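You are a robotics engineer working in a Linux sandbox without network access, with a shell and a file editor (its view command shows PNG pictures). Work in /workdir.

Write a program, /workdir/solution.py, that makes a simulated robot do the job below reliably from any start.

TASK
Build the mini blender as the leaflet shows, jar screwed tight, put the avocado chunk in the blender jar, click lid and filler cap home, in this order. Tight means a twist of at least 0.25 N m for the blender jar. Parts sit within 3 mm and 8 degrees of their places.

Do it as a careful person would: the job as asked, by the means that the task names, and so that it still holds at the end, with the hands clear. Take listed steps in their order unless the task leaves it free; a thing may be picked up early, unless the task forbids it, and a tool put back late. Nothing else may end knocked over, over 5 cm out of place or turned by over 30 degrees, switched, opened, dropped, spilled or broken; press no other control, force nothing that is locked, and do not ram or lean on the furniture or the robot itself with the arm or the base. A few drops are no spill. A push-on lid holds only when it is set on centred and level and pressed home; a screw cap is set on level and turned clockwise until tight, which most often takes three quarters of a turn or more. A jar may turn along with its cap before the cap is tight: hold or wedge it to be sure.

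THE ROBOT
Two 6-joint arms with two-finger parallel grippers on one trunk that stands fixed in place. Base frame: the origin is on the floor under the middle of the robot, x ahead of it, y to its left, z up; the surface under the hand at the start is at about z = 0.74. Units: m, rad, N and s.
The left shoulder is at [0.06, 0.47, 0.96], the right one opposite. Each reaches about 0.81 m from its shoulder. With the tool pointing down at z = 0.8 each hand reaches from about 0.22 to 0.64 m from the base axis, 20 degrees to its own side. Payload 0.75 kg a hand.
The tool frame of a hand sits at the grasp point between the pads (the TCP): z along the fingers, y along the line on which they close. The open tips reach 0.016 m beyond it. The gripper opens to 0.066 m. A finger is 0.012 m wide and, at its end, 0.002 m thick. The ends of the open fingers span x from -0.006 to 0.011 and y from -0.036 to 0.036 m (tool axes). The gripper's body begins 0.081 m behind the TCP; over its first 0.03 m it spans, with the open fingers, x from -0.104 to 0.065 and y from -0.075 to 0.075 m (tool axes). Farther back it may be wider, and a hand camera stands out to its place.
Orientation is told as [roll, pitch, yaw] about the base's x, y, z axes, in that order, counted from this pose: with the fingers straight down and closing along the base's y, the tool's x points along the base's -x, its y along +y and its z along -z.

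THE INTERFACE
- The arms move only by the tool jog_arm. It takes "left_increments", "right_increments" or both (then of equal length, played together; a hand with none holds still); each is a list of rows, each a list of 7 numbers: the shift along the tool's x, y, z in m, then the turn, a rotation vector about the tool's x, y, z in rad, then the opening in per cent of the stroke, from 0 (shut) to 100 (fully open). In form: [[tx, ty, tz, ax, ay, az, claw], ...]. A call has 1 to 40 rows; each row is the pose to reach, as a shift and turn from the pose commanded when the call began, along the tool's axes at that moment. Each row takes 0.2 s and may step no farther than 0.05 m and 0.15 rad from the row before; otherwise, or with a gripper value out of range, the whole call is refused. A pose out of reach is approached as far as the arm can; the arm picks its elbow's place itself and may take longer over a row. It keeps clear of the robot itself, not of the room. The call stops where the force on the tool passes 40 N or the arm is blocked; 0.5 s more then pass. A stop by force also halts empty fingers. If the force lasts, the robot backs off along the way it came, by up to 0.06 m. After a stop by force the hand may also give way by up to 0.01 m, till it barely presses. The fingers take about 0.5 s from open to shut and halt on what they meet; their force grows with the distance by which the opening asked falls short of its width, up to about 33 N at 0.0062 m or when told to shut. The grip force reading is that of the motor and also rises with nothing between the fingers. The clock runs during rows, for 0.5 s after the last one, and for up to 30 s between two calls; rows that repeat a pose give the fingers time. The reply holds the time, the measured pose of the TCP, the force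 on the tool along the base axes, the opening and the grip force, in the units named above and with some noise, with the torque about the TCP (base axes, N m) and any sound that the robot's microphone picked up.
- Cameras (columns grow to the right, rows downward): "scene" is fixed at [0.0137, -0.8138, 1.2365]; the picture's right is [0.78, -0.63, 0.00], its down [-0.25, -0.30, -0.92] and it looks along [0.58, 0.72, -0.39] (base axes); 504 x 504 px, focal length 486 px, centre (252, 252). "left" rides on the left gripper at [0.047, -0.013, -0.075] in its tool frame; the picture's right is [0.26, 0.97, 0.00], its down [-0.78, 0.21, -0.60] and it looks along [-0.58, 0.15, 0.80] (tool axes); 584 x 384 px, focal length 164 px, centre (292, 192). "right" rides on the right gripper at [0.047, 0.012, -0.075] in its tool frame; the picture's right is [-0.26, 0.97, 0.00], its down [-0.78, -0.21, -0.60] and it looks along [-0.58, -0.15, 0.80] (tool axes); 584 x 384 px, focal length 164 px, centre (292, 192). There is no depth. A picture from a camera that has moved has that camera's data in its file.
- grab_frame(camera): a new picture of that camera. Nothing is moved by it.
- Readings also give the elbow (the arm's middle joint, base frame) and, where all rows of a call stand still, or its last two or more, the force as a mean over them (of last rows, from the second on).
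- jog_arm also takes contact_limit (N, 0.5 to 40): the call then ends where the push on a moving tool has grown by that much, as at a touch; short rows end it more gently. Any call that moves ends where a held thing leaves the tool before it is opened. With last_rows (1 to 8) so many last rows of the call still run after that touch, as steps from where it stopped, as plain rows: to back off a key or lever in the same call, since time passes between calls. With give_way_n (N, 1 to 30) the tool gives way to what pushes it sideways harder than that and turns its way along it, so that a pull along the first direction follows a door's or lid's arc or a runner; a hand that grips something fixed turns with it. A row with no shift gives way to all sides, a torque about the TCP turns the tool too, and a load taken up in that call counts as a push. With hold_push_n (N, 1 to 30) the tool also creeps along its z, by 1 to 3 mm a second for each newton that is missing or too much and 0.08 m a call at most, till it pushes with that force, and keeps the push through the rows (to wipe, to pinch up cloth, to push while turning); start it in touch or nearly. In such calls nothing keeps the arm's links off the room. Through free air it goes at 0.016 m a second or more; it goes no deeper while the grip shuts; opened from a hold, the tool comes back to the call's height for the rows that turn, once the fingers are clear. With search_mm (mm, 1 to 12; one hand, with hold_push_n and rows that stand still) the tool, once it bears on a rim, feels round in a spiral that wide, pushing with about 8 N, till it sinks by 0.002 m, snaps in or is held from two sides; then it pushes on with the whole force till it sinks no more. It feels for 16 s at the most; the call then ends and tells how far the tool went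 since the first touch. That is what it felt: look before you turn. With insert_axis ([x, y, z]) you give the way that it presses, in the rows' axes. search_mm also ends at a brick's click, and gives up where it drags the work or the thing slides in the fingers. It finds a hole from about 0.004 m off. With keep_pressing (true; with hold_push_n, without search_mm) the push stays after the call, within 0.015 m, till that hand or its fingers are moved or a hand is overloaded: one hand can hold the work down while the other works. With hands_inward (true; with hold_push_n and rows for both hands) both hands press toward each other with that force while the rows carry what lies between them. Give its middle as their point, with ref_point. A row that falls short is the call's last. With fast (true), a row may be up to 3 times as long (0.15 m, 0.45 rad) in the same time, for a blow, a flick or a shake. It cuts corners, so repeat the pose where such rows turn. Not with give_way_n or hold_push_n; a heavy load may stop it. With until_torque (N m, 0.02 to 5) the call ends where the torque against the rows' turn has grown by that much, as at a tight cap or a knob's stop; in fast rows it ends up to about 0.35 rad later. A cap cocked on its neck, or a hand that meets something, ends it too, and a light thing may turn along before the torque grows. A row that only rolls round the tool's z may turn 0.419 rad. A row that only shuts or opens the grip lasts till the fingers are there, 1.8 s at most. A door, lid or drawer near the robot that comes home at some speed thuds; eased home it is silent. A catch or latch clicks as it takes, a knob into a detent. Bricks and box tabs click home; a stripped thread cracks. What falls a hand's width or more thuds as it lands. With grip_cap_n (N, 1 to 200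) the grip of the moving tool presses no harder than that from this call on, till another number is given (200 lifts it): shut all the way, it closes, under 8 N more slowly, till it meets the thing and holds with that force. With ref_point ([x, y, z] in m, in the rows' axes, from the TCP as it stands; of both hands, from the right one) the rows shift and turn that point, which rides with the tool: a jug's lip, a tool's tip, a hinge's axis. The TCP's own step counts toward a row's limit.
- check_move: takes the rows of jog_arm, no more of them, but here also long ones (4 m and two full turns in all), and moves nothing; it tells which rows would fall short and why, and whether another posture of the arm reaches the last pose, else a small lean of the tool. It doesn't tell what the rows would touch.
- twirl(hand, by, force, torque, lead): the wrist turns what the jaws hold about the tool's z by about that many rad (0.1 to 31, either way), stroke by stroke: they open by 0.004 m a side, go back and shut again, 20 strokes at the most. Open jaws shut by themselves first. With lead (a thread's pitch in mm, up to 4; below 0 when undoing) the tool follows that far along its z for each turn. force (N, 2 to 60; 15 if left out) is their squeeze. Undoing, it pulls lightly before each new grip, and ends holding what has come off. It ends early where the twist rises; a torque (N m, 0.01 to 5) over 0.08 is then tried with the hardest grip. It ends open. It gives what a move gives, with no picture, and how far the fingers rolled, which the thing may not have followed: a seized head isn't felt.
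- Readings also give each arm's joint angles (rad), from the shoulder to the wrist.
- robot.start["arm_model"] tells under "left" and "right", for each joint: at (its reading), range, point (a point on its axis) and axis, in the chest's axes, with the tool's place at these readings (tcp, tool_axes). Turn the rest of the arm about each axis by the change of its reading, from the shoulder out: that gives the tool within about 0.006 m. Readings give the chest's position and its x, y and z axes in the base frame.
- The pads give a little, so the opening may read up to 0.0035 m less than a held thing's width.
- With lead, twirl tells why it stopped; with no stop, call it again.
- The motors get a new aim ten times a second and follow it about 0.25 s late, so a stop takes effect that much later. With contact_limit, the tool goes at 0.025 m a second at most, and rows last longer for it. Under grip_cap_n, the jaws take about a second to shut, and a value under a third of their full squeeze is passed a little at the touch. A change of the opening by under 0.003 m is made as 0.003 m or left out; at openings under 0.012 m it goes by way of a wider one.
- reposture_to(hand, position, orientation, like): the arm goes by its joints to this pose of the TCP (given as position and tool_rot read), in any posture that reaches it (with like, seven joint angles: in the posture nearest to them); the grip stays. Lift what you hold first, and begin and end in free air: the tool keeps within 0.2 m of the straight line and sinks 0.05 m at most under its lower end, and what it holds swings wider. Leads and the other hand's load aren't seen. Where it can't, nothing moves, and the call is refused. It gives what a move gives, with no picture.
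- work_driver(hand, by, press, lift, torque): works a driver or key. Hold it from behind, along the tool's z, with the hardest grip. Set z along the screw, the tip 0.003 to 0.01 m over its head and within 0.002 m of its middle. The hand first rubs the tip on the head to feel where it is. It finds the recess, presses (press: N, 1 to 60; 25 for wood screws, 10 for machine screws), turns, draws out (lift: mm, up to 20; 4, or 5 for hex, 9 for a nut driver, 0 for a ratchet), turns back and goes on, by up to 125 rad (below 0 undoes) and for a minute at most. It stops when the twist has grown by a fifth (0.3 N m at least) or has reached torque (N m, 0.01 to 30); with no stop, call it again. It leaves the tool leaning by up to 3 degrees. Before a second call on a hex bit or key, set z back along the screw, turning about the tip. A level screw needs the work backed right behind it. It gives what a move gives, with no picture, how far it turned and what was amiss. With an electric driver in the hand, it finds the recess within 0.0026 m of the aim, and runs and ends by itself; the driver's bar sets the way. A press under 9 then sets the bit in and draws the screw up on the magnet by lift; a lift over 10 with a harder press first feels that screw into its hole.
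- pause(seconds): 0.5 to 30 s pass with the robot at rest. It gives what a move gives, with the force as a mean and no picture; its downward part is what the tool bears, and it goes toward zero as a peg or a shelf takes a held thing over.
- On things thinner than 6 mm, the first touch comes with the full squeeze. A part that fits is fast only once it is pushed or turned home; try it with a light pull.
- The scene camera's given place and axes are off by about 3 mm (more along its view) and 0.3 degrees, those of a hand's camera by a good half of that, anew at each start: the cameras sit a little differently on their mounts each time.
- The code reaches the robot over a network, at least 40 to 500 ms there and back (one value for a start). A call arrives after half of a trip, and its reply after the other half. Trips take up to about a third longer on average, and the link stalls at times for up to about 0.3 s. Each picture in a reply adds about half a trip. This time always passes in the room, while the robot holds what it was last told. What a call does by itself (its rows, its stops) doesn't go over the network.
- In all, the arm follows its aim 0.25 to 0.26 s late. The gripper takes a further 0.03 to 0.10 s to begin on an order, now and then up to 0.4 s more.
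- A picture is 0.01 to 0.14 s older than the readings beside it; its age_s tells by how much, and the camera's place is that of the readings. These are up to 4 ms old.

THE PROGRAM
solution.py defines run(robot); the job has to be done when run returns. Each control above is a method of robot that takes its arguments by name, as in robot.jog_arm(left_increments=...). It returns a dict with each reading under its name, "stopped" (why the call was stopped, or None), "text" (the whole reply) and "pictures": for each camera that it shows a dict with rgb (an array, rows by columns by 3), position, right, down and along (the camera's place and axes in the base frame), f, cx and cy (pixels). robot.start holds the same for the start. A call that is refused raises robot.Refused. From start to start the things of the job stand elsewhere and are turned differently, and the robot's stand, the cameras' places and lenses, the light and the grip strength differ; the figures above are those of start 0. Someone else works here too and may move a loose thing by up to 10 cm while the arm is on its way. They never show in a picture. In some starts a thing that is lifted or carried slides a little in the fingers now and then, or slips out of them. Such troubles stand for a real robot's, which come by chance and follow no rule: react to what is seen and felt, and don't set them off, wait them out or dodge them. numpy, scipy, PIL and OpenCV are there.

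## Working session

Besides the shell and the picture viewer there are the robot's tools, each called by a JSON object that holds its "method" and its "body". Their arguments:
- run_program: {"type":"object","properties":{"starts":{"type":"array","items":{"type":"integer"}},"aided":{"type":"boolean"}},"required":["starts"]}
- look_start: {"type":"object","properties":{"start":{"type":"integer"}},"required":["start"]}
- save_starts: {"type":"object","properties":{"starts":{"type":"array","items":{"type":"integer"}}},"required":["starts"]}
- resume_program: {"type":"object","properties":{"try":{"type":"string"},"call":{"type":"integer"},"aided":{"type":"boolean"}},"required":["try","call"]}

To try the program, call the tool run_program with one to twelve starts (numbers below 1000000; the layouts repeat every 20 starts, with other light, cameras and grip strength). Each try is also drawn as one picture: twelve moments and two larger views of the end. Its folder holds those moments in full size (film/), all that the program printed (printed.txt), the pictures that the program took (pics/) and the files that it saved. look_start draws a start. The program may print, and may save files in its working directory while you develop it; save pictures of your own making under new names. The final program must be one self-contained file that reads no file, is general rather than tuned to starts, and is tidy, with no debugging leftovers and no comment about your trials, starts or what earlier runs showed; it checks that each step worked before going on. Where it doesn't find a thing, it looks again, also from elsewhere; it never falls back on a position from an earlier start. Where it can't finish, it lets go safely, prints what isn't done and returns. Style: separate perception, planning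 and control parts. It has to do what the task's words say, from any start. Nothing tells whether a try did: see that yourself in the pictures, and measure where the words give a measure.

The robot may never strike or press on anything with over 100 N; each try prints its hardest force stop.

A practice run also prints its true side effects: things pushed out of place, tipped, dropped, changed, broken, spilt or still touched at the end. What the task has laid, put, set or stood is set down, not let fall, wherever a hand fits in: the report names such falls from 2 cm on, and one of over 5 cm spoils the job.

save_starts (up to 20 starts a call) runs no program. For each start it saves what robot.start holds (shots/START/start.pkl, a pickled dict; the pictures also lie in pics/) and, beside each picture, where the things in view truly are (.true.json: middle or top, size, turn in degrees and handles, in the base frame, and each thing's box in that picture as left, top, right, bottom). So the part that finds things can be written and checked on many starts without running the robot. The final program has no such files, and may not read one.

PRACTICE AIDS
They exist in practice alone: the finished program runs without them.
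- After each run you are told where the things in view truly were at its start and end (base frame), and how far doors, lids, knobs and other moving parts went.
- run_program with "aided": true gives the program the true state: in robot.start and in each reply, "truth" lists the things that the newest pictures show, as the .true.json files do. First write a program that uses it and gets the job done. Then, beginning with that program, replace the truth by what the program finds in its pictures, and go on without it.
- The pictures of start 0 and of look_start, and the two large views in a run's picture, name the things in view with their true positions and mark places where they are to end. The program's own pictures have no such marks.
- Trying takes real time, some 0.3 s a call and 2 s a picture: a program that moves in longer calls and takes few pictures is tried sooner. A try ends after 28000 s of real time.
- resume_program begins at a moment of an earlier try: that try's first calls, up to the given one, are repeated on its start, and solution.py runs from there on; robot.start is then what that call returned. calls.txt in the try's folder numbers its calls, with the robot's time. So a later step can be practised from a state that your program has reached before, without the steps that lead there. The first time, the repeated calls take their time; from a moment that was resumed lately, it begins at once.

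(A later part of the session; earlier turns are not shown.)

```bash
cd /workdir && cat src/e_scene.py src/f_plan.py
```

```text
# ======================================================================================
# Perception: the work place
# ======================================================================================

def level_floor(points):
    return np.full(np.shape(points)[:-1], TABLE_Z)


def find_trays(view):
    """Rough poses of the two trays in the picture of the fixed camera."""
    poses = []
    for model, side in zip(TRAYS, (1, -1)):
        found = search([view], model.marks, np.array([0.45, 0.22 * side]), 0.25, level_floor,
                       np.arange(-45, 46, 3) * DEG, 5 * MM, 1)
        if not found:
            raise Setback(f"the {model.name} is not in sight")
        poses.append(found[0][1])
    return poses


def calibrate(arms, pictures, trays, reaches):
    """Fits joint offsets, camera mounts, the robot's stand and the trays' poses to the trays' and fingers' outlines."""
    own = [0.01, 0.008, 0.008, 0.04, 0.04, 0.06] + [2.5 * MM] * 3 + [0.2 * DEG] * 3
    spreads = own * len(arms) + [8 * MM, 8 * MM, 2 * DEG] * len(trays) + [5 * MM, 0.6 * DEG, 0.6 * DEG]

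    def chain(values, arm):
        stand = nudged(frame(TABLE_Z * UP), np.r_[0, 0, values[-3:], 0]) @ frame(-TABLE_Z * UP)
        return arm.chain.adjusted(stand, values[12 * arms.index(arm):][:6])

    def mount(values, arm):
        return nudged(arm.mount, values[12 * arms.index(arm) + 6:][:6])

    def tray_pose(values, k):
        x, y, yaw = values[12 * len(arms) + 3 * k:][:3]
        return nudged(trays[k], np.array([x, y, 0, 0, 0, yaw]))

    def tray_sighting(picture, k):
        return Sighting(picture, TRAYS[k].shape, lambda values: inverse(
            chain(values, picture.arm).pose(picture.joints) @ mount(values, picture.arm)) @ tray_pose(values, k))

    def finger_sighting(picture):
        return Sighting(picture, finger_strokes(picture.width), lambda values: inverse(mount(values, picture.arm)),
                        masked=False, jitter=(0.1 * MM, 0.02 * DEG))

    sightings = [tray_sighting(picture, k) for picture in pictures for k in range(len(trays))]
    for arm in arms:
        sightings += [finger_sighting(picture) for picture in pictures if picture.arm is arm][:3]
    fit = Fit(sightings, spreads, reaches)
    poses = [tray_pose(fit.values, k) for k in range(len(trays))]
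    for arm in arms:
        arm.chain, arm.mount = chain(fit.values, arm), mount(fit.values, arm)
    for picture in pictures:
        picture.hide_hand()
    return poses, fit.support()


class Bench:
    """Where the trays and the things are believed to be: loose ones in the room, fitted ones on the base."""

    def __init__(self, trays):
        self.trays = trays
        self.loose = {}
        self.fitted = {}

    def things(self):
        base = self.loose.get(BASE)
        fitted = {} if base is None else {model: base @ pose for model, pose in self.fitted.items()}
        return {**self.loose, **fitted}

    def posts(self, but=()):
        """Upright posts (x, y, radius, top) that cover the things."""
        rows = [np.zeros((0, 4))]
        for model, pose in self.things().items():
            if model not in but:
                tops = carry(pose, model.posts[:, [0, 1, 3]])
                rows.append(np.c_[tops[:, :2], model.posts[:, 2], tops[:, 2]])
        return np.vstack(rows)

    def inset(self, points):
        """How far inside the rim of a tray the points lie."""
        points = np.asarray(points)[..., :2]
        return np.max([np.min(TRAY_HALF - np.abs((points - tray[:2, 3]) @ tray[:2, :2]), axis=-1)
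                       for tray in self.trays], axis=0)

    def floor(self, points):
        return np.where(self.inset(points) > 0, TRAY_Z, TABLE_Z)


WIDE = (12, 8, 4, 2.5, 1.5)
NARROW = (6, 4, 2.5, 1.5)


def measure(model, pose, pictures, spreads=(3 * MM, 0.7 * MM, 0.3 * DEG), reaches=NARROW):
    """The pose near the given one that fits the pictures, and the share of the outline that shows there."""
    shift, lift, lean = spreads
    sightings = [Sighting(picture, model.shape, lambda values, view=inverse(picture.pose): view @ nudged(pose, values))
                 for picture in pictures]
    fit = Fit(sightings, (shift, shift, lift, lean, lean, (8 if model.period else 0.01) * DEG), reaches)
    return nudged(pose, fit.values), fit.support()


def measure_held(model, grip, picture, spreads=(2 * MM, 3 * DEG), reaches=NARROW):
    """The pose of a held thing in the tool's axes, near the given one, and the share of its outline that shows."""
    shift, swing = spreads
    view = inverse(picture.arm.mount)
    sighting = Sighting(picture, model.shape, lambda values: view @ nudged(grip, values), jitter=(0.1 * MM, 0.02 * DEG))
    fit = Fit([sighting], (shift, shift, shift, swing / 2, swing, swing), reaches)
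    return nudged(grip, fit.values), fit.support()


def measure_stack(bench, model, pictures, play=(0.8 * MM, 0.3 * MM, 0.3 * DEG), reaches=NARROW):
    """Fits the base and a thing that sits on it with some play.

    Gives the base's pose, the thing's pose on it, the share of all outlines that shows, and that of the thing's.
    """
    base, poses = bench.loose[BASE], {BASE: np.eye(4), **bench.fitted}
    shift, lift, lean = play

    def own_pose(member, values):
        return nudged(poses[member], values[6:]) if member is model and member is not BASE else poses[member]

    def sighting(picture, member):
        view, back = inverse(picture.pose), inverse(poses[member])
        screens = [Screen(solid, back @ pose) for other, pose in poses.items() if other is not member
                   for solid in other.shape]
        return Sighting(picture, member.shape, lambda values: view @ nudged(base, values[:6]) @ own_pose(member, values),
                        screens)

    own = [sighting(picture, model) for picture in pictures]
    others = [sighting(picture, member) for picture in pictures for member in (BASE, COLLAR)
              if member in poses and member is not model]
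    spreads = [2.5 * MM, 2.5 * MM, 0.6 * MM, 0.2 * DEG, 0.2 * DEG, 1.5 * DEG]
    fit = Fit(own + others, spreads + [shift, shift, lift, lean, lean, (5 if model.period else 0.01) * DEG], reaches)
    return nudged(base, fit.values[:6]), own_pose(model, fit.values), fit.support(), fit.support(own)


def greenness(picture, centre, radius):
    """The share of a level disc that looks green."""
    steps = np.linspace(-radius, radius, 15)
    offsets = np.array([(x, y, 0) for x in steps for y in steps if np.hypot(x, y) <= radius])
    colours, shown = picture.plan(centre + offsets)
    green = colours[:, 1] - colours[:, 2] > 0.2 * colours[:, 1] + 5
    return np.sum(green & shown) / max(shown.sum(), 0.5 * len(offsets))


def candidates(bench, model, pictures, centre, radius):
    """Poses near the centre, clear of the other things, at which the thing may stand; best first, with their support."""
    posts, found = bench.posts([model]), []
    for _, pose in search(pictures, model.marks, centre, radius, bench.floor, model.yaws, count=6):
        if np.all(np.linalg.norm(posts[:, :2] - pose[:2, 3], axis=1) > posts[:, 2] + 0.5 * model.radius):
            found.append(measure(model, pose, pictures))
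    return sorted(found, key=lambda candidate: -candidate[1])


# ======================================================================================
# Planning: grasps and room for the hand
# ======================================================================================

TIP = np.array([2.9, 0.0, 16.0]) * MM  # the middle of the fingertips, in the tool's axes
TIP_HALF_WIDTH = 4.7 * MM
BEST_MERIT = 5.0
TILT_COST = 0.1 / DEG


def hand_pose(point, heading, tilt, behind=0.0):
    """The pose that has the point between the fingertips, or that far behind them."""
    axes = tool_axes(heading, tilt)
    return frame(point - axes @ (TIP - behind * UP), axes)


def hand_points(width):
    """Points spread over the fingers, the camera and the gripper's body, in the tool's axes."""
    shares = np.linspace(0, 1, 7)[:, None]
    edges = [((7.7, 2, 16), (25, 36, -50)), ((-1.8, 2, 16), (-26, 22, -52))]
    finger = np.vstack([np.add(start, shares * np.subtract(end, start)) for start, end in edges])
    finger = finger * MM + (0, width / 2, 0)
    body = np.reshape(np.meshgrid(np.linspace(-104, 65, 9), np.linspace(-75, 75, 8), (-81, -115)), (3, -1)).T
    camera = np.reshape(np.meshgrid((35, 55, 75), (-35, 0, 35), (-66, -90)), (3, -1)).T
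    return np.vstack([finger, finger * (1, -1, 1), body * MM, camera * MM])


def room(points, posts):
    """The least distance between points and upright posts (x, y, radius, top)."""
    aside = np.linalg.norm(points[:, None, :2] - posts[:, :2], axis=2) - posts[:, 2]
    return np.maximum(aside, points[:, 2:] - posts[:, 3]).min(initial=1.0)


def bearing(arm, point):
    """The heading from the arm's shoulder to a point."""
    return np.arctan2(point[1] - arm.chain.shoulder[1], point[0] - arm.chain.shoulder[0])


def distance(arm, point):
    return np.linalg.norm(point[:2] - arm.chain.shoulder[:2])


def merit(arm, pose, points, posts, hover=45 * MM):
    """How well a pose suits the arm: room for the hand, reach to spare, and a wrist near the middle of its roll."""
    spare = LONGEST_STRETCH - max(arm.chain.stretch(pose), arm.chain.stretch(raised(pose, hover)))
    roll = abs(wrap(yaw_of(pose @ frame(axes=FINGERS_DOWN)) - bearing(arm, pose[:3, 3])))
    if spare < 4 * MM or roll > 155 * DEG:
        return -np.inf
    return 4 * min(room(carry(pose, points), posts) / (8 * MM), 1.0) + min(spare / (15 * MM), 1.0) - 0.3 * roll


def outstretched(arm, point, roll=0.0, tilt=0.0):
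    """The pose at the point, rolled about the fingers, that leans outward no more than the reach demands."""
    for lean in np.arange(tilt, 60 * DEG, 5 * DEG):
        pose = frame(point, tool_axes(bearing(arm, point), lean) @ turn((0, 0, -roll)))
        if arm.chain.stretch(pose) < LONGEST_STRETCH - 8 * MM and arm.chain.posture(pose) is not None:
            return pose
    return None


def mouth_tilt(arm, mouth):
    """The least tilt at which the fingertips reach a point a little above the jar's mouth."""
    for tilt in np.arange(0, 50) * DEG:
        pose = hand_pose(mouth, bearing(arm, mouth), tilt, -20 * MM)
        if arm.chain.stretch(pose) < LONGEST_STRETCH - 3 * MM:
            return tilt
    return np.inf


class Part:
    """How a thing is taken and fitted (mm).

    It sits at `seat` in the base's frame, on its `host`, which it may first touch `entry` above there. The fingers
    come with the `opening` and hold it `tip` above its foot, where it is as wide as `width`. A push fit has a
    `pad`, the opening and height at which the fingertips bear on its top. A keyed part fits only at its own turn.
    """

    squeeze = 200
    closing = 0.0

    def __init__(self, model, host, seat, entry, opening, tip, width, pad=None, keyed=False):
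        self.model, self.host, self.seat, self.entry = model, host, np.array(seat) * MM, entry * MM
        self.opening, self.tip, self.width = opening * MM, tip * MM, width * MM
        self.pad = pad and np.array(pad) * MM
        self.keyed = keyed
        self.spins = np.arange(0, 2 * np.pi - 0.01, model.period if keyed else 15 * DEG)

    @property
    def load(self):
        return self.width - 7 * MM, self.width + 4 * MM

    @property
    def release(self):
        return min(self.width + 10 * MM, STROKE)

    def grasps(self, heading, tilt):
        """Poses of the hand in the thing's frame."""
        behind = 4 * MM
        height = self.tip + behind * np.cos(tilt) + TIP_HALF_WIDTH * np.sin(tilt)
        return [hand_pose(height * UP, heading, tilt, behind)]

    def settled(self, grip):
        """The thing's pose in the tool's axes once the fingers have centred it."""
        grip = grip.copy()
        grip[1, 3] = 0
        return grip

    def seat_pose(self, bench):
        """Where it is to sit: upright, and in line with its host as that was last seen."""
        base = bench.loose[BASE]
        point = carry(base, self.seat)
        if self.host is not BASE:
            top = carry(base @ bench.fitted[self.host], self.host.height * UP)
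            point[:2] = top[:2]
        return upright(*point, yaw_of(base))


class RingPart(Part):
    """A soft ring, held from inside by fingers that spread."""

    closing = 33.5 * MM

    @property
    def load(self):
        return self.width - 4 * MM, self.closing - MM

    @property
    def release(self):
        return self.opening


class JarPart(Part):
    """A jar too wide for the hand, pinched by its slanting wall."""

    SLANT = 4.7 * DEG
    WALL = 34.8 * MM  # the radius of the wall's middle at the rim

    @property
    def load(self):
        return 1.2 * MM, 8 * MM

    @property
    def release(self):
        return 18 * MM

    def grasps(self, heading, tilt):
        depth = (self.model.height - self.tip) / 2
        along = np.array([np.cos(heading), np.sin(heading), 0])
        poses = []
        for side in (1, -1):
            outward = side * np.cross(UP, along)
            if outward[1] < np.cos(50 * DEG):
                point = (self.tip + depth) * UP + (self.WALL - depth * np.tan(self.SLANT)) * outward
                poses.append(frame(point, turn(-side * self.SLANT * along)) @ hand_pose(0, heading, tilt, depth))
        return poses

    def settled(self, grip):
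        return grip


class ChunkPart(Part):
    """Soft food, held gently by its long sides."""

    squeeze = 4

    @property
    def load(self):
        return 18 * MM, 40 * MM

    def grasps(self, heading, tilt):
        return super().grasps(heading, tilt) if abs(np.cos(heading)) < np.sin(16 * DEG) else []


PARTS = [
    Part(COUPLING, BASE, (0, 0, 72), 10, 46, 3.5, 27, pad=(18, 14)),
    Part(KNOB, BASE, (KNOB_SHAFT, 0, 25.7), 8, 46, 4, 28.6, pad=(12, 16.3), keyed=True),
    Part(COLLAR, BASE, (0, 0, 72), 11.5, 66, 16, 58.1, keyed=True),
    Part(PLATE, COLLAR, (0, 0, 86.5), 20.5, 32, 8.5, 13.4),
    RingPart(RING, COLLAR, (0, 0, 93), 14, 24, 0.8, 30),
    Part(BEATER, PLATE, (0, 0, 105), 8, 32, 6, 12.7, pad=(5, 16)),
]
JAR_PART = JarPart(JAR, COLLAR, (0, 0, 103), 18, 24, 88, 2.9)
CHUNK_PART = ChunkPart(AVOCADO, JAR, (0, 0, 121), 87, 52, 9, 28)
TOP_PARTS = [
    Part(LID, JAR, (0, 0, 201), 7, 58, 11, 38.9, pad=(54, 9.2)),
    Part(CAP, LID, (0, 0, 217.5), 6.5, 48, 12, 28.3, pad=(12, 20)),
]
TIGHT_SEAT = 98 * MM  # how high the jar's foot is once it is screwed down


def grasp_options(arms, bench, part):
    """Ways to take a loose thing, best first: their worth, the arm and the hand's pose."""
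    pose, points, posts = bench.loose[part.model], hand_points(part.opening), bench.posts([part.model])
    options = []
    for arm in arms:
        for heading in bearing(arm, pose[:3, 3]) - yaw_of(pose) + np.arange(-150, 151, 10) * DEG:
            for tilt in np.arange(0, 46, 3) * DEG:
                for hand in part.grasps(heading, tilt):
                    options.append((merit(arm, pose @ hand, points, posts) - TILT_COST * tilt, arm, pose @ hand))
    return sorted([option for option in options if option[0] > -np.inf], key=lambda option: -option[0])


def plan_fitting(arms, bench, part):
    """The arm, the hand's pose to take the thing and its turn on the seat, such that both ends suit the arm."""
    seat, points = part.seat_pose(bench), hand_points(part.release)
    posts = bench.posts([part.model, *bench.fitted] + [BASE] * (part.model is not KNOB))
    best, plan = -np.inf, None
    for worth, arm, hand in grasp_options(arms, bench, part):
        if worth + BEST_MERIT <= best:
            break
        reach = inverse(bench.loose[part.model]) @ hand
        for spin in part.spins:
            end = seat @ upright(0, 0, 0, spin) @ reach
            total = worth + merit(arm, end, points, posts, part.entry + 25 * MM)
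            if total > best and all(arm.chain.posture(pose) is not None for pose in (hand, end)):
                best, plan = total, (arm, hand, spin)
    if plan is None:
        raise Setback("no arm can both take it and fit it")
    return plan


def plan_filling(arms, bench, part, mouth):
    """The arm and the hand's pose to take the chunk, favouring the arm that dips more steeply into the jar."""
    costs = {arm: 2 * TILT_COST * mouth_tilt(arm, mouth) for arm in arms}
    options = sorted(grasp_options(arms, bench, part), key=lambda option: costs[option[1]] - option[0])
    for _, arm, hand in options:
        if costs[arm] < np.inf and arm.chain.posture(hand) is not None:
            return arm, hand
    raise Setback("no arm can both take it and reach the jar")


def strain(arms, point):
    """By how much a place for the base is too far for upright work: low for the left arm, high for the right."""
    return max(distance(arms[0], point) - 0.57, distance(arms[1], point) - 0.545)


def work_place(arms, bench):
    """The place that the arms reach best among those to which the base slides freely, or None if it is there."""
    base, posts = bench.loose[BASE], bench.posts([BASE, *bench.fitted])
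    outline = BASE.corners[BASE.corners[:, 2] < 13 * MM][::2]

    def leeway(pose):
        points = carry(pose, outline)
        return min(-bench.inset(points).max(), room(points, posts) - 10 * MM)

    nearest = bench.trays[0][0, 3] - TRAY_HALF[0] + 50 * MM  # the table is known to reach as far as the tray
    places = [upright(x, base[1, 3] + y, base[2, 3]) for x in nearest + np.arange(0, 0.12, 0.01)
              for y in np.arange(-0.1, 0.1, 0.005)]
    needed = min(leeway(base) - MM, 10 * MM)
    for place in sorted(places, key=lambda place: strain(arms, place[:3, 3])):
        if strain(arms, place[:3, 3]) > strain(arms, base[:3, 3]) - 15 * MM:
            break
        step = twist_between(base, place)
        if all(leeway(nudged(base, share * step)) >= needed for share in np.linspace(0.1, 1, 10)):
            return place
    return None


def housing_grasp(base, tilt):
    """The hand's pose to hold the base by the housing of its knob."""
    return base @ hand_pose(np.array([-80, 0, 8]) * MM, 0.0, tilt)


def plan_drag(arms, bench, place):
    """The arm and its tilt to draw the base to a place."""
    for tilt in np.arange(15, 60, 5) * DEG:
        poses = [raised(housing_grasp(base, tilt), lift) for base in (bench.loose[BASE], place) for lift in (0, 0.06)]
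        arm = min(arms, key=lambda arm: max(arm.chain.stretch(pose) for pose in poses))
        if all(arm.chain.stretch(pose) < LONGEST_STRETCH - 8 * MM for pose in poses):
            return arm, tilt
    raise Setback("no arm reaches the base")


def passing_height(bench, start, end, hang):
    """How high the tool has to be on its way for all that hangs below it to pass over the things."""
    posts, way = bench.posts(), end[:2] - start[:2]
    shares = np.clip((posts[:, :2] - start[:2]) @ way / max(way @ way, 1e-9), 0, 1)
    aside = np.linalg.norm(posts[:, :2] - start[:2] - np.outer(shares, way), axis=1) - posts[:, 2]
    return posts[aside < 0.13, 3].max(initial=TABLE_Z + 45 * MM) + hang + 20 * MM
```

```bash
cd /workdir && cat src/g_job.py
```

```text
# ======================================================================================
# The job
# ======================================================================================

# Offsets from a tray's middle (y away from the robot's middle), rolls and tilts (degrees) of the first looks.
SURVEY = [((0.04, 0, 0.19), 0, 0), ((0.07, 0.05, 0.16), 50, 15), ((-0.02, -0.1, 0.2), -60, 0),
          ((-0.08, 0, 0.16), 100, 0), ((0.07, 0, 0.16), -110, 10), ((-0.1, 0.03, 0.2), 0, 30),
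          ((-0.05, 0.08, 0.16), 150, 0)]
SEEN = 0.3  # the share of its outline that has to show for a thing to count as seen
ATTEMPTS = 5
TIGHT = 0.45  # N m


class Hold:
    """A thing in a hand, with its pose in the tool's axes."""

    def __init__(self, arm, part, pose):
        self.arm, self.part, self.origin = arm, part, pose
        self.grip = part.settled(inverse(arm.pose) @ pose)
        self.seen, self.support = measure_held(part.model, self.grip, arm.look())
        arm.load = part.load

    @property
    def hang(self):
        """How far the thing reaches below the tool."""
        return self.arm.pose[2, 3] - carry(self.arm.pose @ self.grip, self.part.model.corners)[:, 2].min()

    def look(self):
        """Takes a picture, follows any slide of the thing in the fingers, and leaves the thing out of the picture."""
        model, picture = self.part.model, self.arm.look()
        seen, support = measure_held(model, self.seen, picture, reaches=WIDE)
        slide = twist_between(self.seen, seen)
        if model is JAR:
            if support > SEEN:
                self.grip = self.seen = seen
            return picture
        if min(support, self.support) > SEEN and max(np.linalg.norm(slide[:3]) / (1.2 * MM),
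                                                     np.linalg.norm(slide[3:]) / (2.5 * DEG)) > 1:
            self.grip, self.seen = nudged(self.grip, slide), seen
        picture.hide(carry(inverse(self.arm.mount) @ self.grip, model.corners))
        return picture


class Job:
    """Carries out the steps, checks each, and tries again where one fails."""

    def __init__(self, robot):
        self.robot = robot
        self.arms = [Arm(robot, side) for side in ("left", "right")]
        self.bench = Bench([])
        self.busy = None  # the arm that is not parked
        self.hold = None

    # ---- getting about

    def hang(self, arm):
        return max(TIP[2], self.hold.hang if self.hold and self.hold.arm is arm else 0.0)

    def park(self, arm):
        spot = frame(arm.chain.shoulder + (0.27, 0, 0.02), FINGERS_DOWN)
        arm.travel(spot, max(0.95, passing_height(self.bench, arm.pose[:3, 3], spot[:3, 3], self.hang(arm))))
        self.busy = None

    def go(self, arm, target):
        if self.busy not in (None, arm):
            self.park(self.busy)
        self.busy = arm
        arm.travel(target, passing_height(self.bench, arm.pose[:3, 3], target[:3, 3], self.hang(arm)))

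    def rise(self, arm, height):
        arm.move(arm.aloft(raised(arm.pose, height), 0.0), 8 * MM)

    # ---- finding things

    def survey(self):
        """Looks at both trays from several sides, calibrates the arms by them, and notes where things seem to be."""
        trays = find_trays(View(self.robot.start["pictures"]["scene"]))
        pictures = []
        for arm in self.arms:
            arm.anchor()
            pictures.append(arm.look())
        self.park(self.arms[1])
        for arm, tray, side in zip(self.arms, trays, (1, -1)):
            for offset, roll, tilt in SURVEY:
                pose = outstretched(arm, tray[:3, 3] + np.multiply(offset, (1, side, 1)), side * roll * DEG, tilt * DEG)
                if pose is not None:
                    arm.swing(pose)
                    pictures.append(arm.look())
            self.park(arm)
        for reaches in ((40, 30, 20, 12, 8), NARROW):
            trays, support = calibrate(self.arms, pictures, trays, reaches)
        if support < 0.6:
            raise Setback("the trays do not show where they should")
        self.bench = Bench(trays)
        self.take_stock(pictures)

    def take_stock(self, pictures):
        blue, pink = (tray[:3, 3] for tray in self.bench.trays)
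        zones = [((blue + pink) / 2, [BASE]), (pink, [JAR, LID, AVOCADO, CAP]),
                 (blue, [COLLAR, RING, COUPLING, KNOB, PLATE, BEATER])]
        for centre, models in zones:
            near = [picture for picture in pictures if np.linalg.norm(picture.pose[:2, 3] - centre[:2]) < 0.25]
            for model in models:
                for pose, support in candidates(self.bench, model, near, centre, 0.23)[:1]:
                    if support > SEEN:
                        self.bench.loose[model] = pose
        for model in (BASE, JAR):
            if model not in self.bench.loose:
                self.find(model)

    def look_over(self, point, height, roll=0.0):
        """A picture from above the point, or None if it is out of reach."""
        arm = self.hold.arm if self.hold else min(self.arms, key=lambda arm: distance(arm, point))
        hang = self.hang(arm)
        level = max(TABLE_Z + max(0.09, height + 0.04) + hang, passing_height(self.bench, point, point, hang))
        pose = outstretched(arm, np.r_[point[:2], level], roll)
        if pose is None:
            return None
        self.go(arm, pose)
        return self.hold.look() if self.hold else arm.look()

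    def find(self, model):
        """Looks for a thing, first where it was last believed to be, then ever farther from there."""
        blue, pink = (tray[:3, 3] for tray in self.bench.trays)
        last = self.bench.loose.pop(model, frame(pink if model in (JAR, LID, AVOCADO, CAP) else blue))[:3, 3]
        spots = [np.array([x, y, TABLE_Z]) for x in blue[0] + np.array([-0.13, 0, 0.11])
                 for y in np.arange(pink[1] - 0.15, blue[1] + 0.25, 0.12)]
        for spot in [last] + sorted(spots, key=lambda spot: np.linalg.norm(spot - last))[:12]:
            picture = self.look_over(spot, model.height)
            if picture is None:
                continue
            for pose, support in candidates(self.bench, model, [picture], spot, 0.13)[:2]:
                closer = self.look_over(pose[:3, 3], model.height, 60 * DEG) if support > 0.7 * SEEN else None
                for pose, support in candidates(self.bench, model, [closer], pose[:3, 3], 0.02)[:1] if closer else []:
                    if support > SEEN:
                        self.bench.loose[model] = pose
                        return
        raise Setback(f"the {model.name} is not to be found")

    def approach(self, model, plan, hover):
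        """Goes above a grasp and looks; plans anew until the thing is seen where the plan has it."""
        for _ in range(4):
            if model not in self.bench.loose:
                self.find(model)
            believed = self.bench.loose[model]
            arm, hand, *rest = plan()
            if arm.width < STROKE - 3 * MM:
                arm.set_fingers(STROKE)
            self.go(arm, arm.aloft(raised(hand, hover), 0.0))
            pose, support = measure(model, believed, [arm.look()], reaches=WIDE)
            if support < SEEN:
                self.find(model)
                continue
            self.bench.loose[model] = pose
            change = twist_between(believed, pose)
            if np.linalg.norm(change[:3]) < 6 * MM and abs(change[5]) < 15 * DEG:
                return (arm, pose @ inverse(believed) @ hand, *rest)
        raise Setback(f"the {model.name} is not where it seems to be")

    def watch(self, host, picture):
        """Brings the poses of the base and of a thing on it up to date; tells whether they show."""
        base, pose, support, _ = measure_stack(self.bench, host, [picture], reaches=(8, 5, 3, 2, 1.5))
        if support < SEEN:
            return False
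        self.bench.loose[BASE] = base
        if host is not BASE:
            self.bench.fitted[host] = pose
        return True

    # ---- handling things

    def draw_base(self):
        """Slides the base, held by its housing, to where both arms can work on it from above."""
        place = work_place(self.arms, self.bench)
        if place is None:
            return

        def plan():
            arm, tilt = plan_drag(self.arms, self.bench, place)
            return arm, housing_grasp(self.bench.loose[BASE], tilt)

        arm, hand = self.approach(BASE, plan, 0.07)
        place = work_place(self.arms, self.bench)
        if place is None:
            return
        arm.move(raised(hand, 0.025))
        arm.settle(raised(hand, 0.025), 1.5 * MM)
        arm.move(hand, 0.01)
        arm.settle(hand, 1.5 * MM, 3)
        arm.set_fingers(0.0)
        if abs(arm.width - 54 * MM) > 5 * MM:
            arm.set_fingers(STROKE)
            raise Setback("the fingers missed the base")
        grip = inverse(arm.pose) @ self.bench.loose[BASE]
        arm.haul(place @ inverse(grip))
        arm.rest()
        pose = arm.pose @ grip
        self.bench.loose[BASE] = upright(*pose[:2, 3], place[2, 3], yaw_of(pose))
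        arm.set_fingers(STROKE)
        self.rise(arm, 0.07)
        if not self.watch(BASE, arm.look()):
            self.find(BASE)

    def take(self, arm, part, hand):
        above = raised(hand, part.model.height - part.tip + 5 * MM)
        arm.set_fingers(part.opening)
        arm.move(above, 0.01)
        arm.settle(above, 1.2 * MM)
        arm.move(hand, 4 * MM, free=False)
        arm.settle(hand, MM, 4)
        arm.set_fingers(part.closing, part.squeeze)
        if not part.load[0] < arm.width < part.load[1]:
            arm.set_fingers(part.opening)
            raise Setback("the fingers missed it")
        self.hold = Hold(arm, part, self.bench.loose.pop(part.model))
        self.rise(arm, 0.03)

    def let_go(self):
        """Opens the fingers, draws them clear of the thing, and gives its pose."""
        arm, part, pose = self.hold.arm, self.hold.part, self.hold.arm.pose @ self.hold.grip
        self.hold = arm.load = None
        arm.rest()
        arm.set_fingers(part.release)
        self.rise(arm, part.model.height - part.tip + 8 * MM)
        return pose

    def insert(self, spin):
        """Carries the held part to its seat and lowers it in; where it is blocked, tries a little to the side."""
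        hold = self.hold
        arm, part = hold.arm, hold.part

        def target(gap=0.0, shift=(0, 0)):
            seat = frame((*shift, gap)) @ part.seat_pose(self.bench)
            return seat @ upright(0, 0, 0, spin) @ inverse(hold.grip)

        def lookout():
            pose = target(part.entry + 25 * MM)
            if part.model is LID:
                side = pose[:3, 1] * np.sign(pose[:3, 1] @ (arm.chain.shoulder - pose[:3, 3]))
                pose = frame(0.07 * side * (1, 1, 0)) @ pose
            return arm.aloft(pose, 0.0)

        self.go(arm, lookout())
        if not self.watch(part.host, hold.look()):
            self.find(BASE)
            self.go(arm, lookout())
            if not self.watch(part.host, hold.look()):
                raise Setback("its seat does not show")
        gap = part.entry + 4 * MM
        for shift in np.array([(0, 0), (0, 0), (2, 0), (-2, 0), (0, 2), (0, -2)]) * MM:
            arm.move(target(gap + 2 * MM, shift), 8 * MM)
            picture = hold.look()
            if part.model is not LID:
                self.watch(part.host, picture)
            arm.settle(target(gap, shift))
            height = arm.lower(target(0.0, shift))
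            if height < -8 * MM:
                raise Setback("its seat is not there")
            if height < (part.entry - 2 * MM if part.pad is not None else 2.5 * MM):
                return
        raise Setback("it does not go in")

    def press_until_click(self, arm, clicks, forces):
        for force in forces:
            if arm.clicks > clicks:
                break
            arm.press(force)

    def press_home(self, arm, part, clicks):
        """Presses on top of a push fit with the fingertips, and checks by click and height that it is home."""
        opening, top = part.pad
        seat, axes = part.seat_pose(self.bench), arm.pose[:3, :3]
        tip = seat[:3, 3] + (top + TIP_HALF_WIDTH * abs(axes[2, 0])) * UP
        hand = frame(tip - axes @ TIP, axes)
        arm.set_fingers(opening)
        arm.settle(raised(hand, 7 * MM), MM)
        arm.lower(hand)
        arm.press(20)
        self.press_until_click(arm, clicks, (26, 31, 36, 44, 52))
        arm.press(5)
        height = arm.pose[2, 3] - hand[2, 3]
        arm.rest()
        self.rise(arm, 0.012)
        if abs(height) > (3 * MM if arm.clicks > clicks else MM):
            raise Setback("it does not click home")

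    def inspect(self, arm, part):
        """Checks from above that the part lies on its seat."""
        self.rise(arm, 0.015)
        arm.set_fingers(STROKE)
        base, pose, _, support = measure_stack(self.bench, part.model, [arm.look()], (1.5 * MM, MM, 2 * DEG))
        off = np.linalg.norm(pose[:2, 3] - part.seat[:2])
        if support < 0.7 * SEEN or off > 3.5 * MM or lean_of(pose) > 7 * DEG:
            raise Setback("it is not seen on its seat")
        self.bench.loose[BASE], self.bench.fitted[part.model] = base, upright(*pose[:2, 3], part.seat[2], yaw_of(pose))

    # ---- the steps

    def fit(self, part):
        model, bench = part.model, self.bench
        if JAR not in bench.fitted:
            self.draw_base()
        hover = max(0.035, model.height - part.tip + 0.022)
        arm, hand, spin = self.approach(model, lambda: plan_fitting(self.arms, bench, part), hover)
        self.take(arm, part, hand)
        clicks = arm.clicks
        self.insert(spin)
        if part.pad is not None:
            arm.load = None
            self.press_until_click(arm, clicks, (10, 15, 20, 25))
        pose = self.let_go()
        bench.fitted[model] = upright(*part.seat, yaw_of(inverse(bench.loose[BASE]) @ pose))
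        try:
            if part.pad is not None:
                self.press_home(arm, part, clicks)
            self.inspect(arm, part)
        except Setback:
            if arm.clicks == clicks:
                bench.loose[model] = bench.loose[BASE] @ bench.fitted.pop(model)
                raise

    def mouth(self):
        return carry(self.bench.loose[BASE], np.array([0, 0, self.bench.fitted[JAR][2, 3] + JAR.height]))

    def tighten(self):
        """Wedges the fingers into the jar's mouth and turns it clockwise, stroke by stroke, until it is tight."""
        arm = min(self.arms, key=lambda arm: mouth_tilt(arm, self.mouth()))
        tilt = mouth_tilt(arm, self.mouth())

        def wedge(roll, lift=0.0):
            axes = tool_axes(bearing(arm, self.mouth()), tilt) @ turn((0, 0, roll))
            return frame(self.mouth() + lift * UP - axes @ (TIP - 11 * MM * UP), axes)

        self.go(arm, wedge(-2.5, 28 * MM))
        arm.set_fingers(52 * MM)
        if not self.watch(JAR, arm.look()):
            self.find(BASE)
            raise Setback("the jar is not where it was")
        turned, twist, force = 0.0, 0.0, 9.0
        for _ in range(5):
            roll = -2.5
            arm.swing(wedge(roll, 18 * MM))
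            arm.settle(wedge(roll, 16 * MM), MM)
            if arm.lower(wedge(roll, -10 * MM)) < 0:
                raise Setback("the fingers find no hold in the jar")
            arm.press(force)
            start = arm.joints[5]
            while roll < 2.3 and twist < TIGHT:
                step = 0.04 if twist > 0.18 else 0.15 if turned + roll > 1.5 else 0.45
                force = min(force + (twist > 0.18), 22)
                lift = arm.pose[2, 3] - wedge(roll)[2, 3]
                path = arm.path([wedge(roll + share * step, lift) for share in (0.33, 0.67, 1, 1)])
                arm.play([arm.bear(joints, -force * UP) for joints in path])
                roll, twist = roll + step, arm.twist
            angle = start - arm.joints[5]
            turned += angle
            self.bench.fitted[JAR] = self.bench.fitted[JAR] @ upright(0, 0, 0, -angle)
            arm.rest()
            arm.set_fingers(42 * MM)
            self.rise(arm, 0.022)
            arm.set_fingers(52 * MM)
            if twist >= TIGHT:
                self.bench.fitted[JAR][2, 3] = TIGHT_SEAT
                self.watch(JAR, arm.look())
                return
        raise Setback("it does not get tight")

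    def fill(self):
        """Takes the chunk gently and lets it go as deep in the jar as the fingers fit."""
        part = CHUNK_PART
        arm, hand = self.approach(AVOCADO, lambda: plan_filling(self.arms, self.bench, part, self.mouth()), 0.04)
        self.take(arm, part, hand)

        def dip(depth):
            mouth = self.mouth()
            return hand_pose(mouth, bearing(arm, mouth), mouth_tilt(arm, mouth), depth)

        self.go(arm, dip(-20 * MM))
        if not self.watch(JAR, self.hold.look()):
            self.find(BASE)
            raise Setback("the jar is not where it was")
        arm.move(dip(0.0), 6 * MM)
        arm.settle(dip(0.0), MM)
        arm.move(dip(31 * MM), 4 * MM, free=False)
        self.hold = arm.load = None
        arm.set_fingers(arm.width + 6 * MM, part.squeeze)
        arm.move(dip(-20 * MM), 6 * MM, free=False)
        arm.set_fingers(STROKE)
        picture = arm.look()
        self.watch(JAR, picture)
        if greenness(picture, self.mouth() - 0.07 * UP, 15 * MM) < 0.25:
            self.bench.loose[AVOCADO] = frame(self.mouth() * (1, 1, 0) + TABLE_Z * UP)
            raise Setback("it is not seen in the jar")

    def recover(self):
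        """After a setback: sets down what is held where it was taken, and lifts the hand."""
        hold = self.hold
        if hold and hold.arm.load:
            try:
                self.go(hold.arm, hold.arm.aloft(raised(hold.origin @ inverse(hold.grip), 0.02), 0.0))
                hold.arm.lower(hold.origin @ inverse(hold.grip))
                pose = self.let_go()
                self.bench.loose[hold.part.model] = upright(*pose[:2, 3], hold.origin[2, 3], yaw_of(pose))
            except Setback as trouble:
                print(f"Setting down the {hold.part.model.name}: {trouble}.")
        if self.hold:
            pose = hold.arm.pose @ hold.grip
            self.bench.loose[hold.part.model] = upright(*pose[:2, 3], self.bench.floor(pose[:3, 3]), yaw_of(pose))
            self.hold = hold.arm.load = None
            hold.arm.set_fingers(hold.part.release)
        if self.busy:
            self.busy.anchor()
            self.rise(self.busy, 0.03)

    def attempt(self, name, step):
        for _ in range(ATTEMPTS):
            try:
                step()
                return True
            except Setback as trouble:
                print(f"{name}: {trouble}.")
            try:
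                self.recover()
            except Setback as trouble:
                print(f"{name}, while recovering: {trouble}.")
        return False

    def steps(self):
        def fitting(part):
            return f"Fit the {part.model.name}", lambda: self.fit(part)

        return [("Look over the table", self.survey), *map(fitting, PARTS), fitting(JAR_PART),
                ("Screw the jar tight", self.tighten), ("Put the avocado chunk in", self.fill), *map(fitting, TOP_PARTS)]

    def work(self):
        steps = self.steps()
        while steps and self.attempt(*steps[0]):
            steps.pop(0)
        if self.busy:
            self.attempt("Clear the hands", lambda: self.park(self.busy))
        print("Not done: " + "; ".join(name for name, _ in steps) + "." if steps else "The job is done.")


def run(robot):
    Job(robot).work()
```

```bash
cd /workdir && cat dev/x_log.py dev/x_aid.py dev/build.py dev/logs.py dev/viz.py
```

```text
import pickle, time, traceback
np.set_printoptions(precision=1,suppress=True,linewidth=200)
NAMES={'drive coupling':COUPLING,'speed knob':KNOB,'jar collar':COLLAR,'spindle plate':PLATE,'sealing ring':RING,'blunt beater':BEATER,'jar lid':LID,'filler cap':CAP,'mini blender base':BASE,'blender jar':JAR,'avocado chunk':AVOCADO}
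TNAME={m:n for n,m in NAMES.items()}; MODELS={m.name:m for m in NAMES.values()}
LOG=dict(pics=[],calls=[],meas=[],cps=[]); TRUTH={}; TAG=['']; JOB=[None]; LINES=[]
_print=print
def note(*a): LINES.append('[%d] '%(JOB[0].robot.n if JOB[0] else 0)+' '.join(str(x) for x in a))
def print(*a): _print('[%d]'%(JOB[0].robot.n if JOB[0] else 0),*a); note('!!',*a)
def truth_of(rep): return {t['name']:t for t in rep.get('truth',[]) if 'centre' in t}
class Proxy:
    def __init__(s,robot,start=None,n=0): s._r=robot; s.start=start or robot.start; s.n=n; s.Refused=robot.Refused; TRUTH.update(truth_of(s.start)); TRUTH.update(truth_of(robot.start))
    def __getattr__(s,k):
        f=getattr(s._r,k)
        def g(**kw):
            s.n+=1; rep=f(**kw); new=truth_of(rep); j=JOB[0]
            for n,t in new.items():
                if n in NAMES and n in TRUTH and not(j.hold and j.hold.part.model is NAMES[n]) and NAMES[n] not in j.bench.fitted and np.linalg.norm(np.subtract(t['centre'],TRUTH[n]['centre']))>0.004: note('MOVED',n,TRUTH[n]['centre'],'->',t['centre'],'yaw',TRUTH[n]['yaw'],t['yaw'],'tilt',t['tilt'])
            TRUTH.update(new)
            LOG['calls'].append((s.n,TAG[0],k,kw,{a:b for a,b in rep.items() if a not in('pictures','truth')}))
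            if rep.get('stopped'): note('stopped: %s'%str(rep['stopped'])[:150])
            for l in rep['text'].split('\n'):
                if 'heard' in l.lower(): note(l[:100])
            s.last=rep; return rep
        return g
def arm_state(a): return dict(chain=dict(a.chain.__dict__),mount=a.mount,trim=a.trim.copy(),aim=a.aim,claw=a.claw,clicks=a.clicks,reply={k:v for k,v in a.reply.items() if k not in('pictures','truth')})
def set_state(a,s):
    a.chain=copy.copy(a.chain); a.chain.__dict__.update(s['chain']); a.mount=s['mount']; a.trim=s['trim']; a.aim=s['aim']; a.claw=s['claw']; a.clicks=s['clicks']; a._read(s['reply'])
def bench_state(b): return dict(trays=b.trays,loose={m.name:p.copy() for m,p in b.loose.items()},fitted={m.name:p.copy() for m,p in b.fitted.items()})
def true_pose(m):
    n=TNAME[m]; b=JOB[0].bench
    if n not in TRUTH or not b.trays: return None
    t=TRUTH[n]; shift=b.trays[0][:2,3]-TRUTH['blue drying tray']['centre'][:2]; z=t['centre'][2]-t['size'][2]/2; f=b.floor(np.array(t['centre']))
    return upright(*(shift+t['centre'][:2]),f if abs(z-f)<2*MM else z,(t['yaw']+90)*DEG)@frame((0.021*(m is BASE),-0.016*(m is JAR),0))
def terr(m,P):
    T=true_pose(m)
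    if T is None: return ''
    return 'err %s'%(1000*(P[:3,3]-T[:3,3]))+(' %.0f'%(wrap(yaw_of(P)-yaw_of(T),m.period)/DEG) if m.period else '')+' tilt %.0f/%s'%(lean_of(P)/DEG,TRUTH[TNAME[m]]['tilt'])
def wrapf(owner,name,after):
    f=owner[name] if isinstance(owner,dict) else getattr(owner,name)
    def g(*a,**k):
        r=f(*a,**k); after(r,*a,**k); return r
    owner.__setitem__(name,g) if isinstance(owner,dict) else setattr(owner,name,g)
def _look(p,a):
    d=dict(a.robot.last['pictures'][a.side]); d['rgb']=np.asarray(d['rgb'],np.uint8); j=JOB[0]; p.index=len(LOG['pics'])
    LOG['pics'].append(dict(n=a.robot.n,tag=TAG[0],side=a.side,data=d,arm=arm_state(a),truth=dict(TRUTH),bench=bench_state(j.bench),hold=j.hold and (j.hold.part.model.name,j.hold.grip.copy())))
wrapf(Arm,'look',_look); G=globals(); QUIET=[0]
wrapf(G,'calibrate',lambda r,*a: note('cal %.2f'%r[1]))
def _m(r,m,pose,pics,*a,**k):
    if k.get('reaches')==WIDE: note('see #%d'%pics[-1].index,m.name,'%.2f'%r[1],1000*twist_between(pose,r[0])[:3],terr(m,r[0]))
wrapf(G,'measure',_m)
wrapf(G,'candidates',lambda r,b,m,pics,c,rad: note('cand #%d'%pics[-1].index,m.name,' '.join('%.2f'%s for _,s in r[:3]),terr(m,r[0][0]) if r else ''))
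def _h(r,m,grip,p,*a,**k):
    e=twist_between(grip,r[0]); h=JOB[0].hold; note('held #%d %.2f'%(p.index,r[1]),1000*e[:3],e[3:]/DEG,'w%.1f'%(1000*p.width),terr(m,p.tool@h.grip) if h else '')
wrapf(G,'measure_held',_h)
wrapf(G,'measure_stack',lambda r,b,m,pics,*a,**k: note('stack #%d'%pics[-1].index,m.name,'%.2f %.2f'%r[2:],1000*twist_between(b.loose[BASE],r[0])[:3],'on',1000*r[1][:3,3],terr(m,r[0]@r[1])))
wrapf(G,'greenness',lambda r,*a: note('green %.2f'%r))
wrapf(G,'work_place',lambda r,arms,b: r is None or note('place',1000*r[:3,3],'from',1000*b.loose[BASE][:3,3]))
def _p(r,arms,b,part,*a):
    note('plan',r[0].side,'tilt %.0f roll %.0f'%((np.pi-lean_of(r[1]))/DEG,wrap(yaw_of(r[1]@frame(axes=FINGERS_DOWN))-bearing(r[0],r[1][:3,3]))/DEG),'room %.0f'%(1000*room(carry(r[1],hand_points(part.opening)),b.posts([part.model]))),np.array(r[2:])/DEG)
wrapf(G,'plan_fitting',_p); wrapf(G,'plan_filling',_p)
wrapf(Arm,'lower',lambda r,a,T: note('lower',1000*twist_between(T,a.pose)[:3],'F%.0f w%.1f'%(a.force[2],1000*a.width)))
wrapf(Arm,'press',lambda r,a,f: f==5 or note('press %d z %.1f F%.0f'%(f,1000*(carry(a.pose,TIP)[2]-TABLE_Z),a.force[2])))
wrapf(Arm,'haul',lambda r,a,T: note('haul err',1000*twist_between(T,a.pose)[:3]))
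wrapf(Arm,'settle',lambda r,a,T,*k: r or note('unsettled',1000*twist_between(T,a.pose)[:3]))
_tw=Arm.twist.fget; TW=[]
Arm.twist=property(lambda a:(TW.append(round(float(_tw(a)),2)),TW[-1])[1])
wrapf(Job,'tighten',lambda r,j: note('twists',len(TW),TW[-8:],'max early',max(TW[:-6] or [0])))
_attempt=Job.attempt
def attempt(j,name,step):
    TAG[0]=name.split()[-1] if name[0]=='F' else name.split()[0]; note('=====',name,'t=%.0f'%max(a.reply['time_s'] for a in j.arms))
    LOG['cps'].append(dict(name=name,n=j.robot.n,arms=[arm_state(a) for a in j.arms],bench=bench_state(j.bench),busy=j.busy and j.busy.side,truth=dict(TRUTH)))
    return _attempt(j,name,step)
Job.attempt=attempt
RESUME=None; HOOKS=[]
def run(robot):
    if RESUME:
        L=pickle.load(open('/workdir/runs/%s/log.pkl'%RESUME[0],'rb')); c=[c for c in L['cps'] if c['n']==RESUME[1]][0]; TRUTH.update(c['truth'])
        j=JOB[0]=Job(Proxy(robot,L['start'],c['n'])); TRUTH.update(c['truth'])
        for a,s in zip(j.arms,c['arms']): set_state(a,s)
        b=j.bench; b.trays=c['bench']['trays']; b.loose={MODELS[k]:p for k,p in c['bench']['loose'].items()}; b.fitted={MODELS[k]:p for k,p in c['bench']['fitted'].items()}
        j.busy=next((a for a in j.arms if a.side==c['busy']),None); steps=j.steps(); k=[n for n,_ in steps].index(c['name']); j.steps=lambda: steps[k:k+(RESUME[2] if len(RESUME)>2 else 99)]
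    else: j=JOB[0]=Job(Proxy(robot))
    t0=time.process_time()
    try: j.work()
    except Exception: _print(traceback.format_exc()[-700:])
    finally:
        note('cpu %.0f'%(time.process_time()-t0)); LOG['start']=j.robot.start; pickle.dump(LOG,open('log.pkl','wb')); open('notes.txt','w').write('\n'.join(LINES)+'\n')
_stock=Job.take_stock
def stock(j,pictures):
    for m in NAMES.values():
        if true_pose(m) is not None: j.bench.loose[m]=true_pose(m)
    TAG[0]='sweep'; blue=j.bench.trays[0][:3,3]
    for d in ((-0.11,0,0),(0,0,0),(0,0.12,0),(-0.11,0.12,0)): j.look_over(blue+d,0.02)
Job.take_stock=stock
def find(j,m):
    note('FIND',m.name); last=j.bench.loose.pop(m,None); TAG[0]+='?'
    if last is not None: j.look_over(last[:3,3],m.height)
    j.look_over(true_pose(m)[:3,3],m.height,60*DEG); j.bench.loose[m]=true_pose(m)
Job.find=find
import sys,glob
parts=sorted(glob.glob('/workdir/src/[a-y]_*.py'))
txt=''.join(open(p).read() for p in parts)
open('/workdir/dev/lib.py','w').write(txt)
if len(sys.argv)>1:
    extra=''.join('\n\n'+open(p).read() for p in sys.argv[1:] if p!='final')
    open('/workdir/solution.py','w').write(txt+extra)
import sys; sys.path.insert(0,'/workdir/dev')
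from lib import *; from viz import *
import pickle,glob,copy
np.set_printoptions(precision=1,suppress=True,linewidth=220)
class R: pass
def rundir(r):
    r=str(r); return sorted(glob.glob('/workdir/runs/'+(r if '_' in r else r.zfill(3)+'_*')))[0]
def load(run):
    L=pickle.load(open(rundir(run)+'/log.pkl','rb')); r=R(); r.start=L['start']; A={h:Arm(r,h) for h in('left','right')}; pics=[]
    for i,e in enumerate(L['pics']):
        a=copy.copy(A[e['side']]); s=e['arm']; a.chain=copy.copy(a.chain); a.chain.__dict__.update(s['chain']); a.mount=s['mount']; a._read(s['reply'])
        p=Picture(e['data'],a); p.tag=e['tag']; p.n=e['n']; p.truth=e['truth']; p.index=i; p.raw=e['data']['rgb']; pics.append(p)
    return L,pics
def crop(p,box=(172,92,412,292),size=480,gamma=0.6):
    im=(255*(p.raw/255.)**gamma).astype(np.uint8)[box[1]:box[3],box[0]:box[2]]; k=size/im.shape[1]
    return cv2.resize(im,None,fx=k,fy=k,interpolation=cv2.INTER_CUBIC)
if __name__=='__main__':
    L,pics=load(sys.argv[1])
    if len(sys.argv)==2: print([(p.index,p.n,p.tag) for p in pics if p.tag!='survey'])
    else:
        idx=[int(i) for i in sys.argv[2].split(',')]; box=eval(sys.argv[3]) if len(sys.argv)>3 else (172,112,412,322)
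        tile([crop(pics[i],box,500 if len(idx)>4 else 700) for i in idx],cols=3 if len(idx)>4 else 2,labels=['%d %s'%(pics[i].index,pics[i].tag) for i in idx])
import numpy as np, cv2
def overlay(fit_or_sightings, values=None, scale=3, crop=None, gamma=0.7, pad=25, found=True):
    ss=getattr(fit_or_sightings,'sightings',fit_or_sightings)
    values=getattr(fit_or_sightings,'values',values)
    by={}
    for s in ss: by.setdefault(id(s.picture),[]).append(s)
    out=[]
    for L in by.values():
        p=L[0].picture; im=(255*(p.rgb.clip(0,255)/255)**gamma).astype(np.uint8)
        O=[s.outline(s.place(values)) for s in L]; px=np.vstack([o[1] for o in O])
        if crop is None:
            if not len(px): continue
            a=np.maximum(px.min(0)-pad,0).astype(int); b=np.minimum(px.max(0)+pad,[584,384]).astype(int)
        else: a=np.array(crop[:2]); b=np.array(crop[2:])
        if (b<=a).any(): continue
        sc=scale if scale<20 else scale/max(b-a)
        im=cv2.resize(im[a[1]:b[1],a[0]:b[0]],None,fx=sc,fy=sc,interpolation=cv2.INTER_CUBIC)
        cl=cv2.resize(p.clear[a[1]:b[1],a[0]:b[0]],(im.shape[1],im.shape[0]),interpolation=cv2.INTER_NEAREST)
        im[cv2.morphologyEx(cl,cv2.MORPH_GRADIENT,np.ones((2,2),np.uint8))>0]=(0,200,255)
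        for s,o in zip(L,O):
            for u in o[1]: cv2.circle(im,tuple(np.rint(((u-a+0.5)*sc-0.5)).astype(int)),1,(255,0,255),-1)
            if found and hasattr(s,'found'):
                for u,t in zip(s.found,s.trust):
                    if t>0.3:
                        c=np.rint((u-a+0.5)*sc-0.5).astype(int)
                        if 0<=c[0]<im.shape[1] and 0<=c[1]<im.shape[0]: im[c[1],c[0]]=(0,255,0)
        out.append(im)
    return out
def tile(ims,path='/tmp/a.png',cols=3,labels=None):
    h=max(i.shape[0] for i in ims); w=max(i.shape[1] for i in ims); cols=min(cols,len(ims))
    W=np.zeros((h*((len(ims)+cols-1)//cols),w*cols,3),np.uint8)
    for k,i in enumerate(ims):
        y,x=k//cols*h,k%cols*w; W[y:y+i.shape[0],x:x+i.shape[1]]=i
        cv2.putText(W,str(labels[k] if labels else k),(x+3,y+14),0,0.5,(255,255,0),1)
    cv2.imwrite(path,W[...,::-1])
```

{"method": "run_program", "body": {"starts": [0], "aided": true}}

```text
start 0: the program ran to its end; ended at 730 s after 453 calls; force stops 2, the hardest at 55 N; side effects: none; picture: runs/024_start0/film.png
truly, at the start (base frame, m): jar collar middle [0.45, 0.147, 0.762], turned -30.0 degrees; spindle plate middle [0.545, 0.252, 0.758], turned -70.0 degrees; sealing ring middle [0.537, 0.145, 0.748], turned -90.0 degrees; drive coupling middle [0.37, 0.137, 0.751], turned -90.0 degrees; speed knob middle [0.456, 0.352, 0.748], turned -93.0 degrees; blunt beater middle [0.516, 0.349, 0.748], turned -112.0 degrees; blender jar middle [0.491, -0.255, 0.799], turned -91.0 degrees; avocado chunk middle [0.357, -0.167, 0.757], turned 114.0 degrees; blender jar top [0.491, -0.27, 0.759], turned 89.0 degrees; jar lid middle [0.396, -0.274, 0.755], turned -91.0 degrees; filler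 cap middle [0.316, -0.283, 0.754], turned -91.0 degrees; pink drying tray middle [0.416, -0.224, 0.746], turned -91.0 degrees; blue drying tray middle [0.455, 0.197, 0.747], turned -90.0 degrees; mini blender base middle [0.495, -0.028, 0.782], turned -90.0 degrees; yellow t-shirt middle [0.671, 0.233, 0.772], its own corners (two of the hem, then the upper outer ends) [[0.751, 0.237, 0.741], [0.679, 0.229, 0.741], [0.623, 0.331, 0.741], [0.727, 0.156, 0.741]], the middle of its top edge [0.588, 0.256, 0.746], 21% lying open
truly, at the end (base frame, m): jar collar middle [0.364, -0.012, 0.829], turned -88.0 degrees; spindle plate middle [0.364, -0.008, 0.856], turned -102.0 degrees; sealing ring middle [0.538, 0.144, 0.748], turned -91.0 degrees; speed knob middle [0.286, -0.013, 0.774], turned -89.0 degrees; blunt beater middle [0.516, 0.349, 0.748], turned -112.0 degrees; blender jar middle [0.491, -0.255, 0.799], turned -91.0 degrees; avocado chunk middle [0.357, -0.167, 0.757], turned 114.0 degrees; blender jar top [0.491, -0.27, 0.759], turned 89.0 degrees; jar lid middle [0.396, -0.274, 0.755], turned -91.0 degrees; filler cap middle [0.316, -0.283, 0.754], turned -91.0 degrees; pink drying tray middle [0.416, -0.224, 0.746], turned -91.0 degrees; blue drying tray middle [0.457, 0.197, 0.747], turned -90.0 degrees; hair towel middle [0.652, -0.511, 0.761], its own corners [[0.728, -0.435, 0.743], [0.66, -0.492, 0.743], [0.513, -0.457, 0.778], [0.616, -0.634, 0.746]], 28% lying open; brush cushion middle [0.533, -0.747, 0.746], turned -5.0 degrees
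[175] Fit the jar collar: it slipped out of the fingers.
[291] Fit the spindle plate: it does not go in.
[385] Fit the spindle plate: it does not go in.
[436] Fit the spindle plate: it slipped out of the fingers.
[443] Fit the spindle plate: the arm was stopped on its way.
[449] Fit the spindle plate: the arm was stopped on its way.
[453] Not done: Fit the spindle plate; Fit the sealing ring; Fit the beater; Fit the blender jar; Screw the jar tight; Put the avocado chunk in; Fit the jar lid; Fit the filler cap.
```

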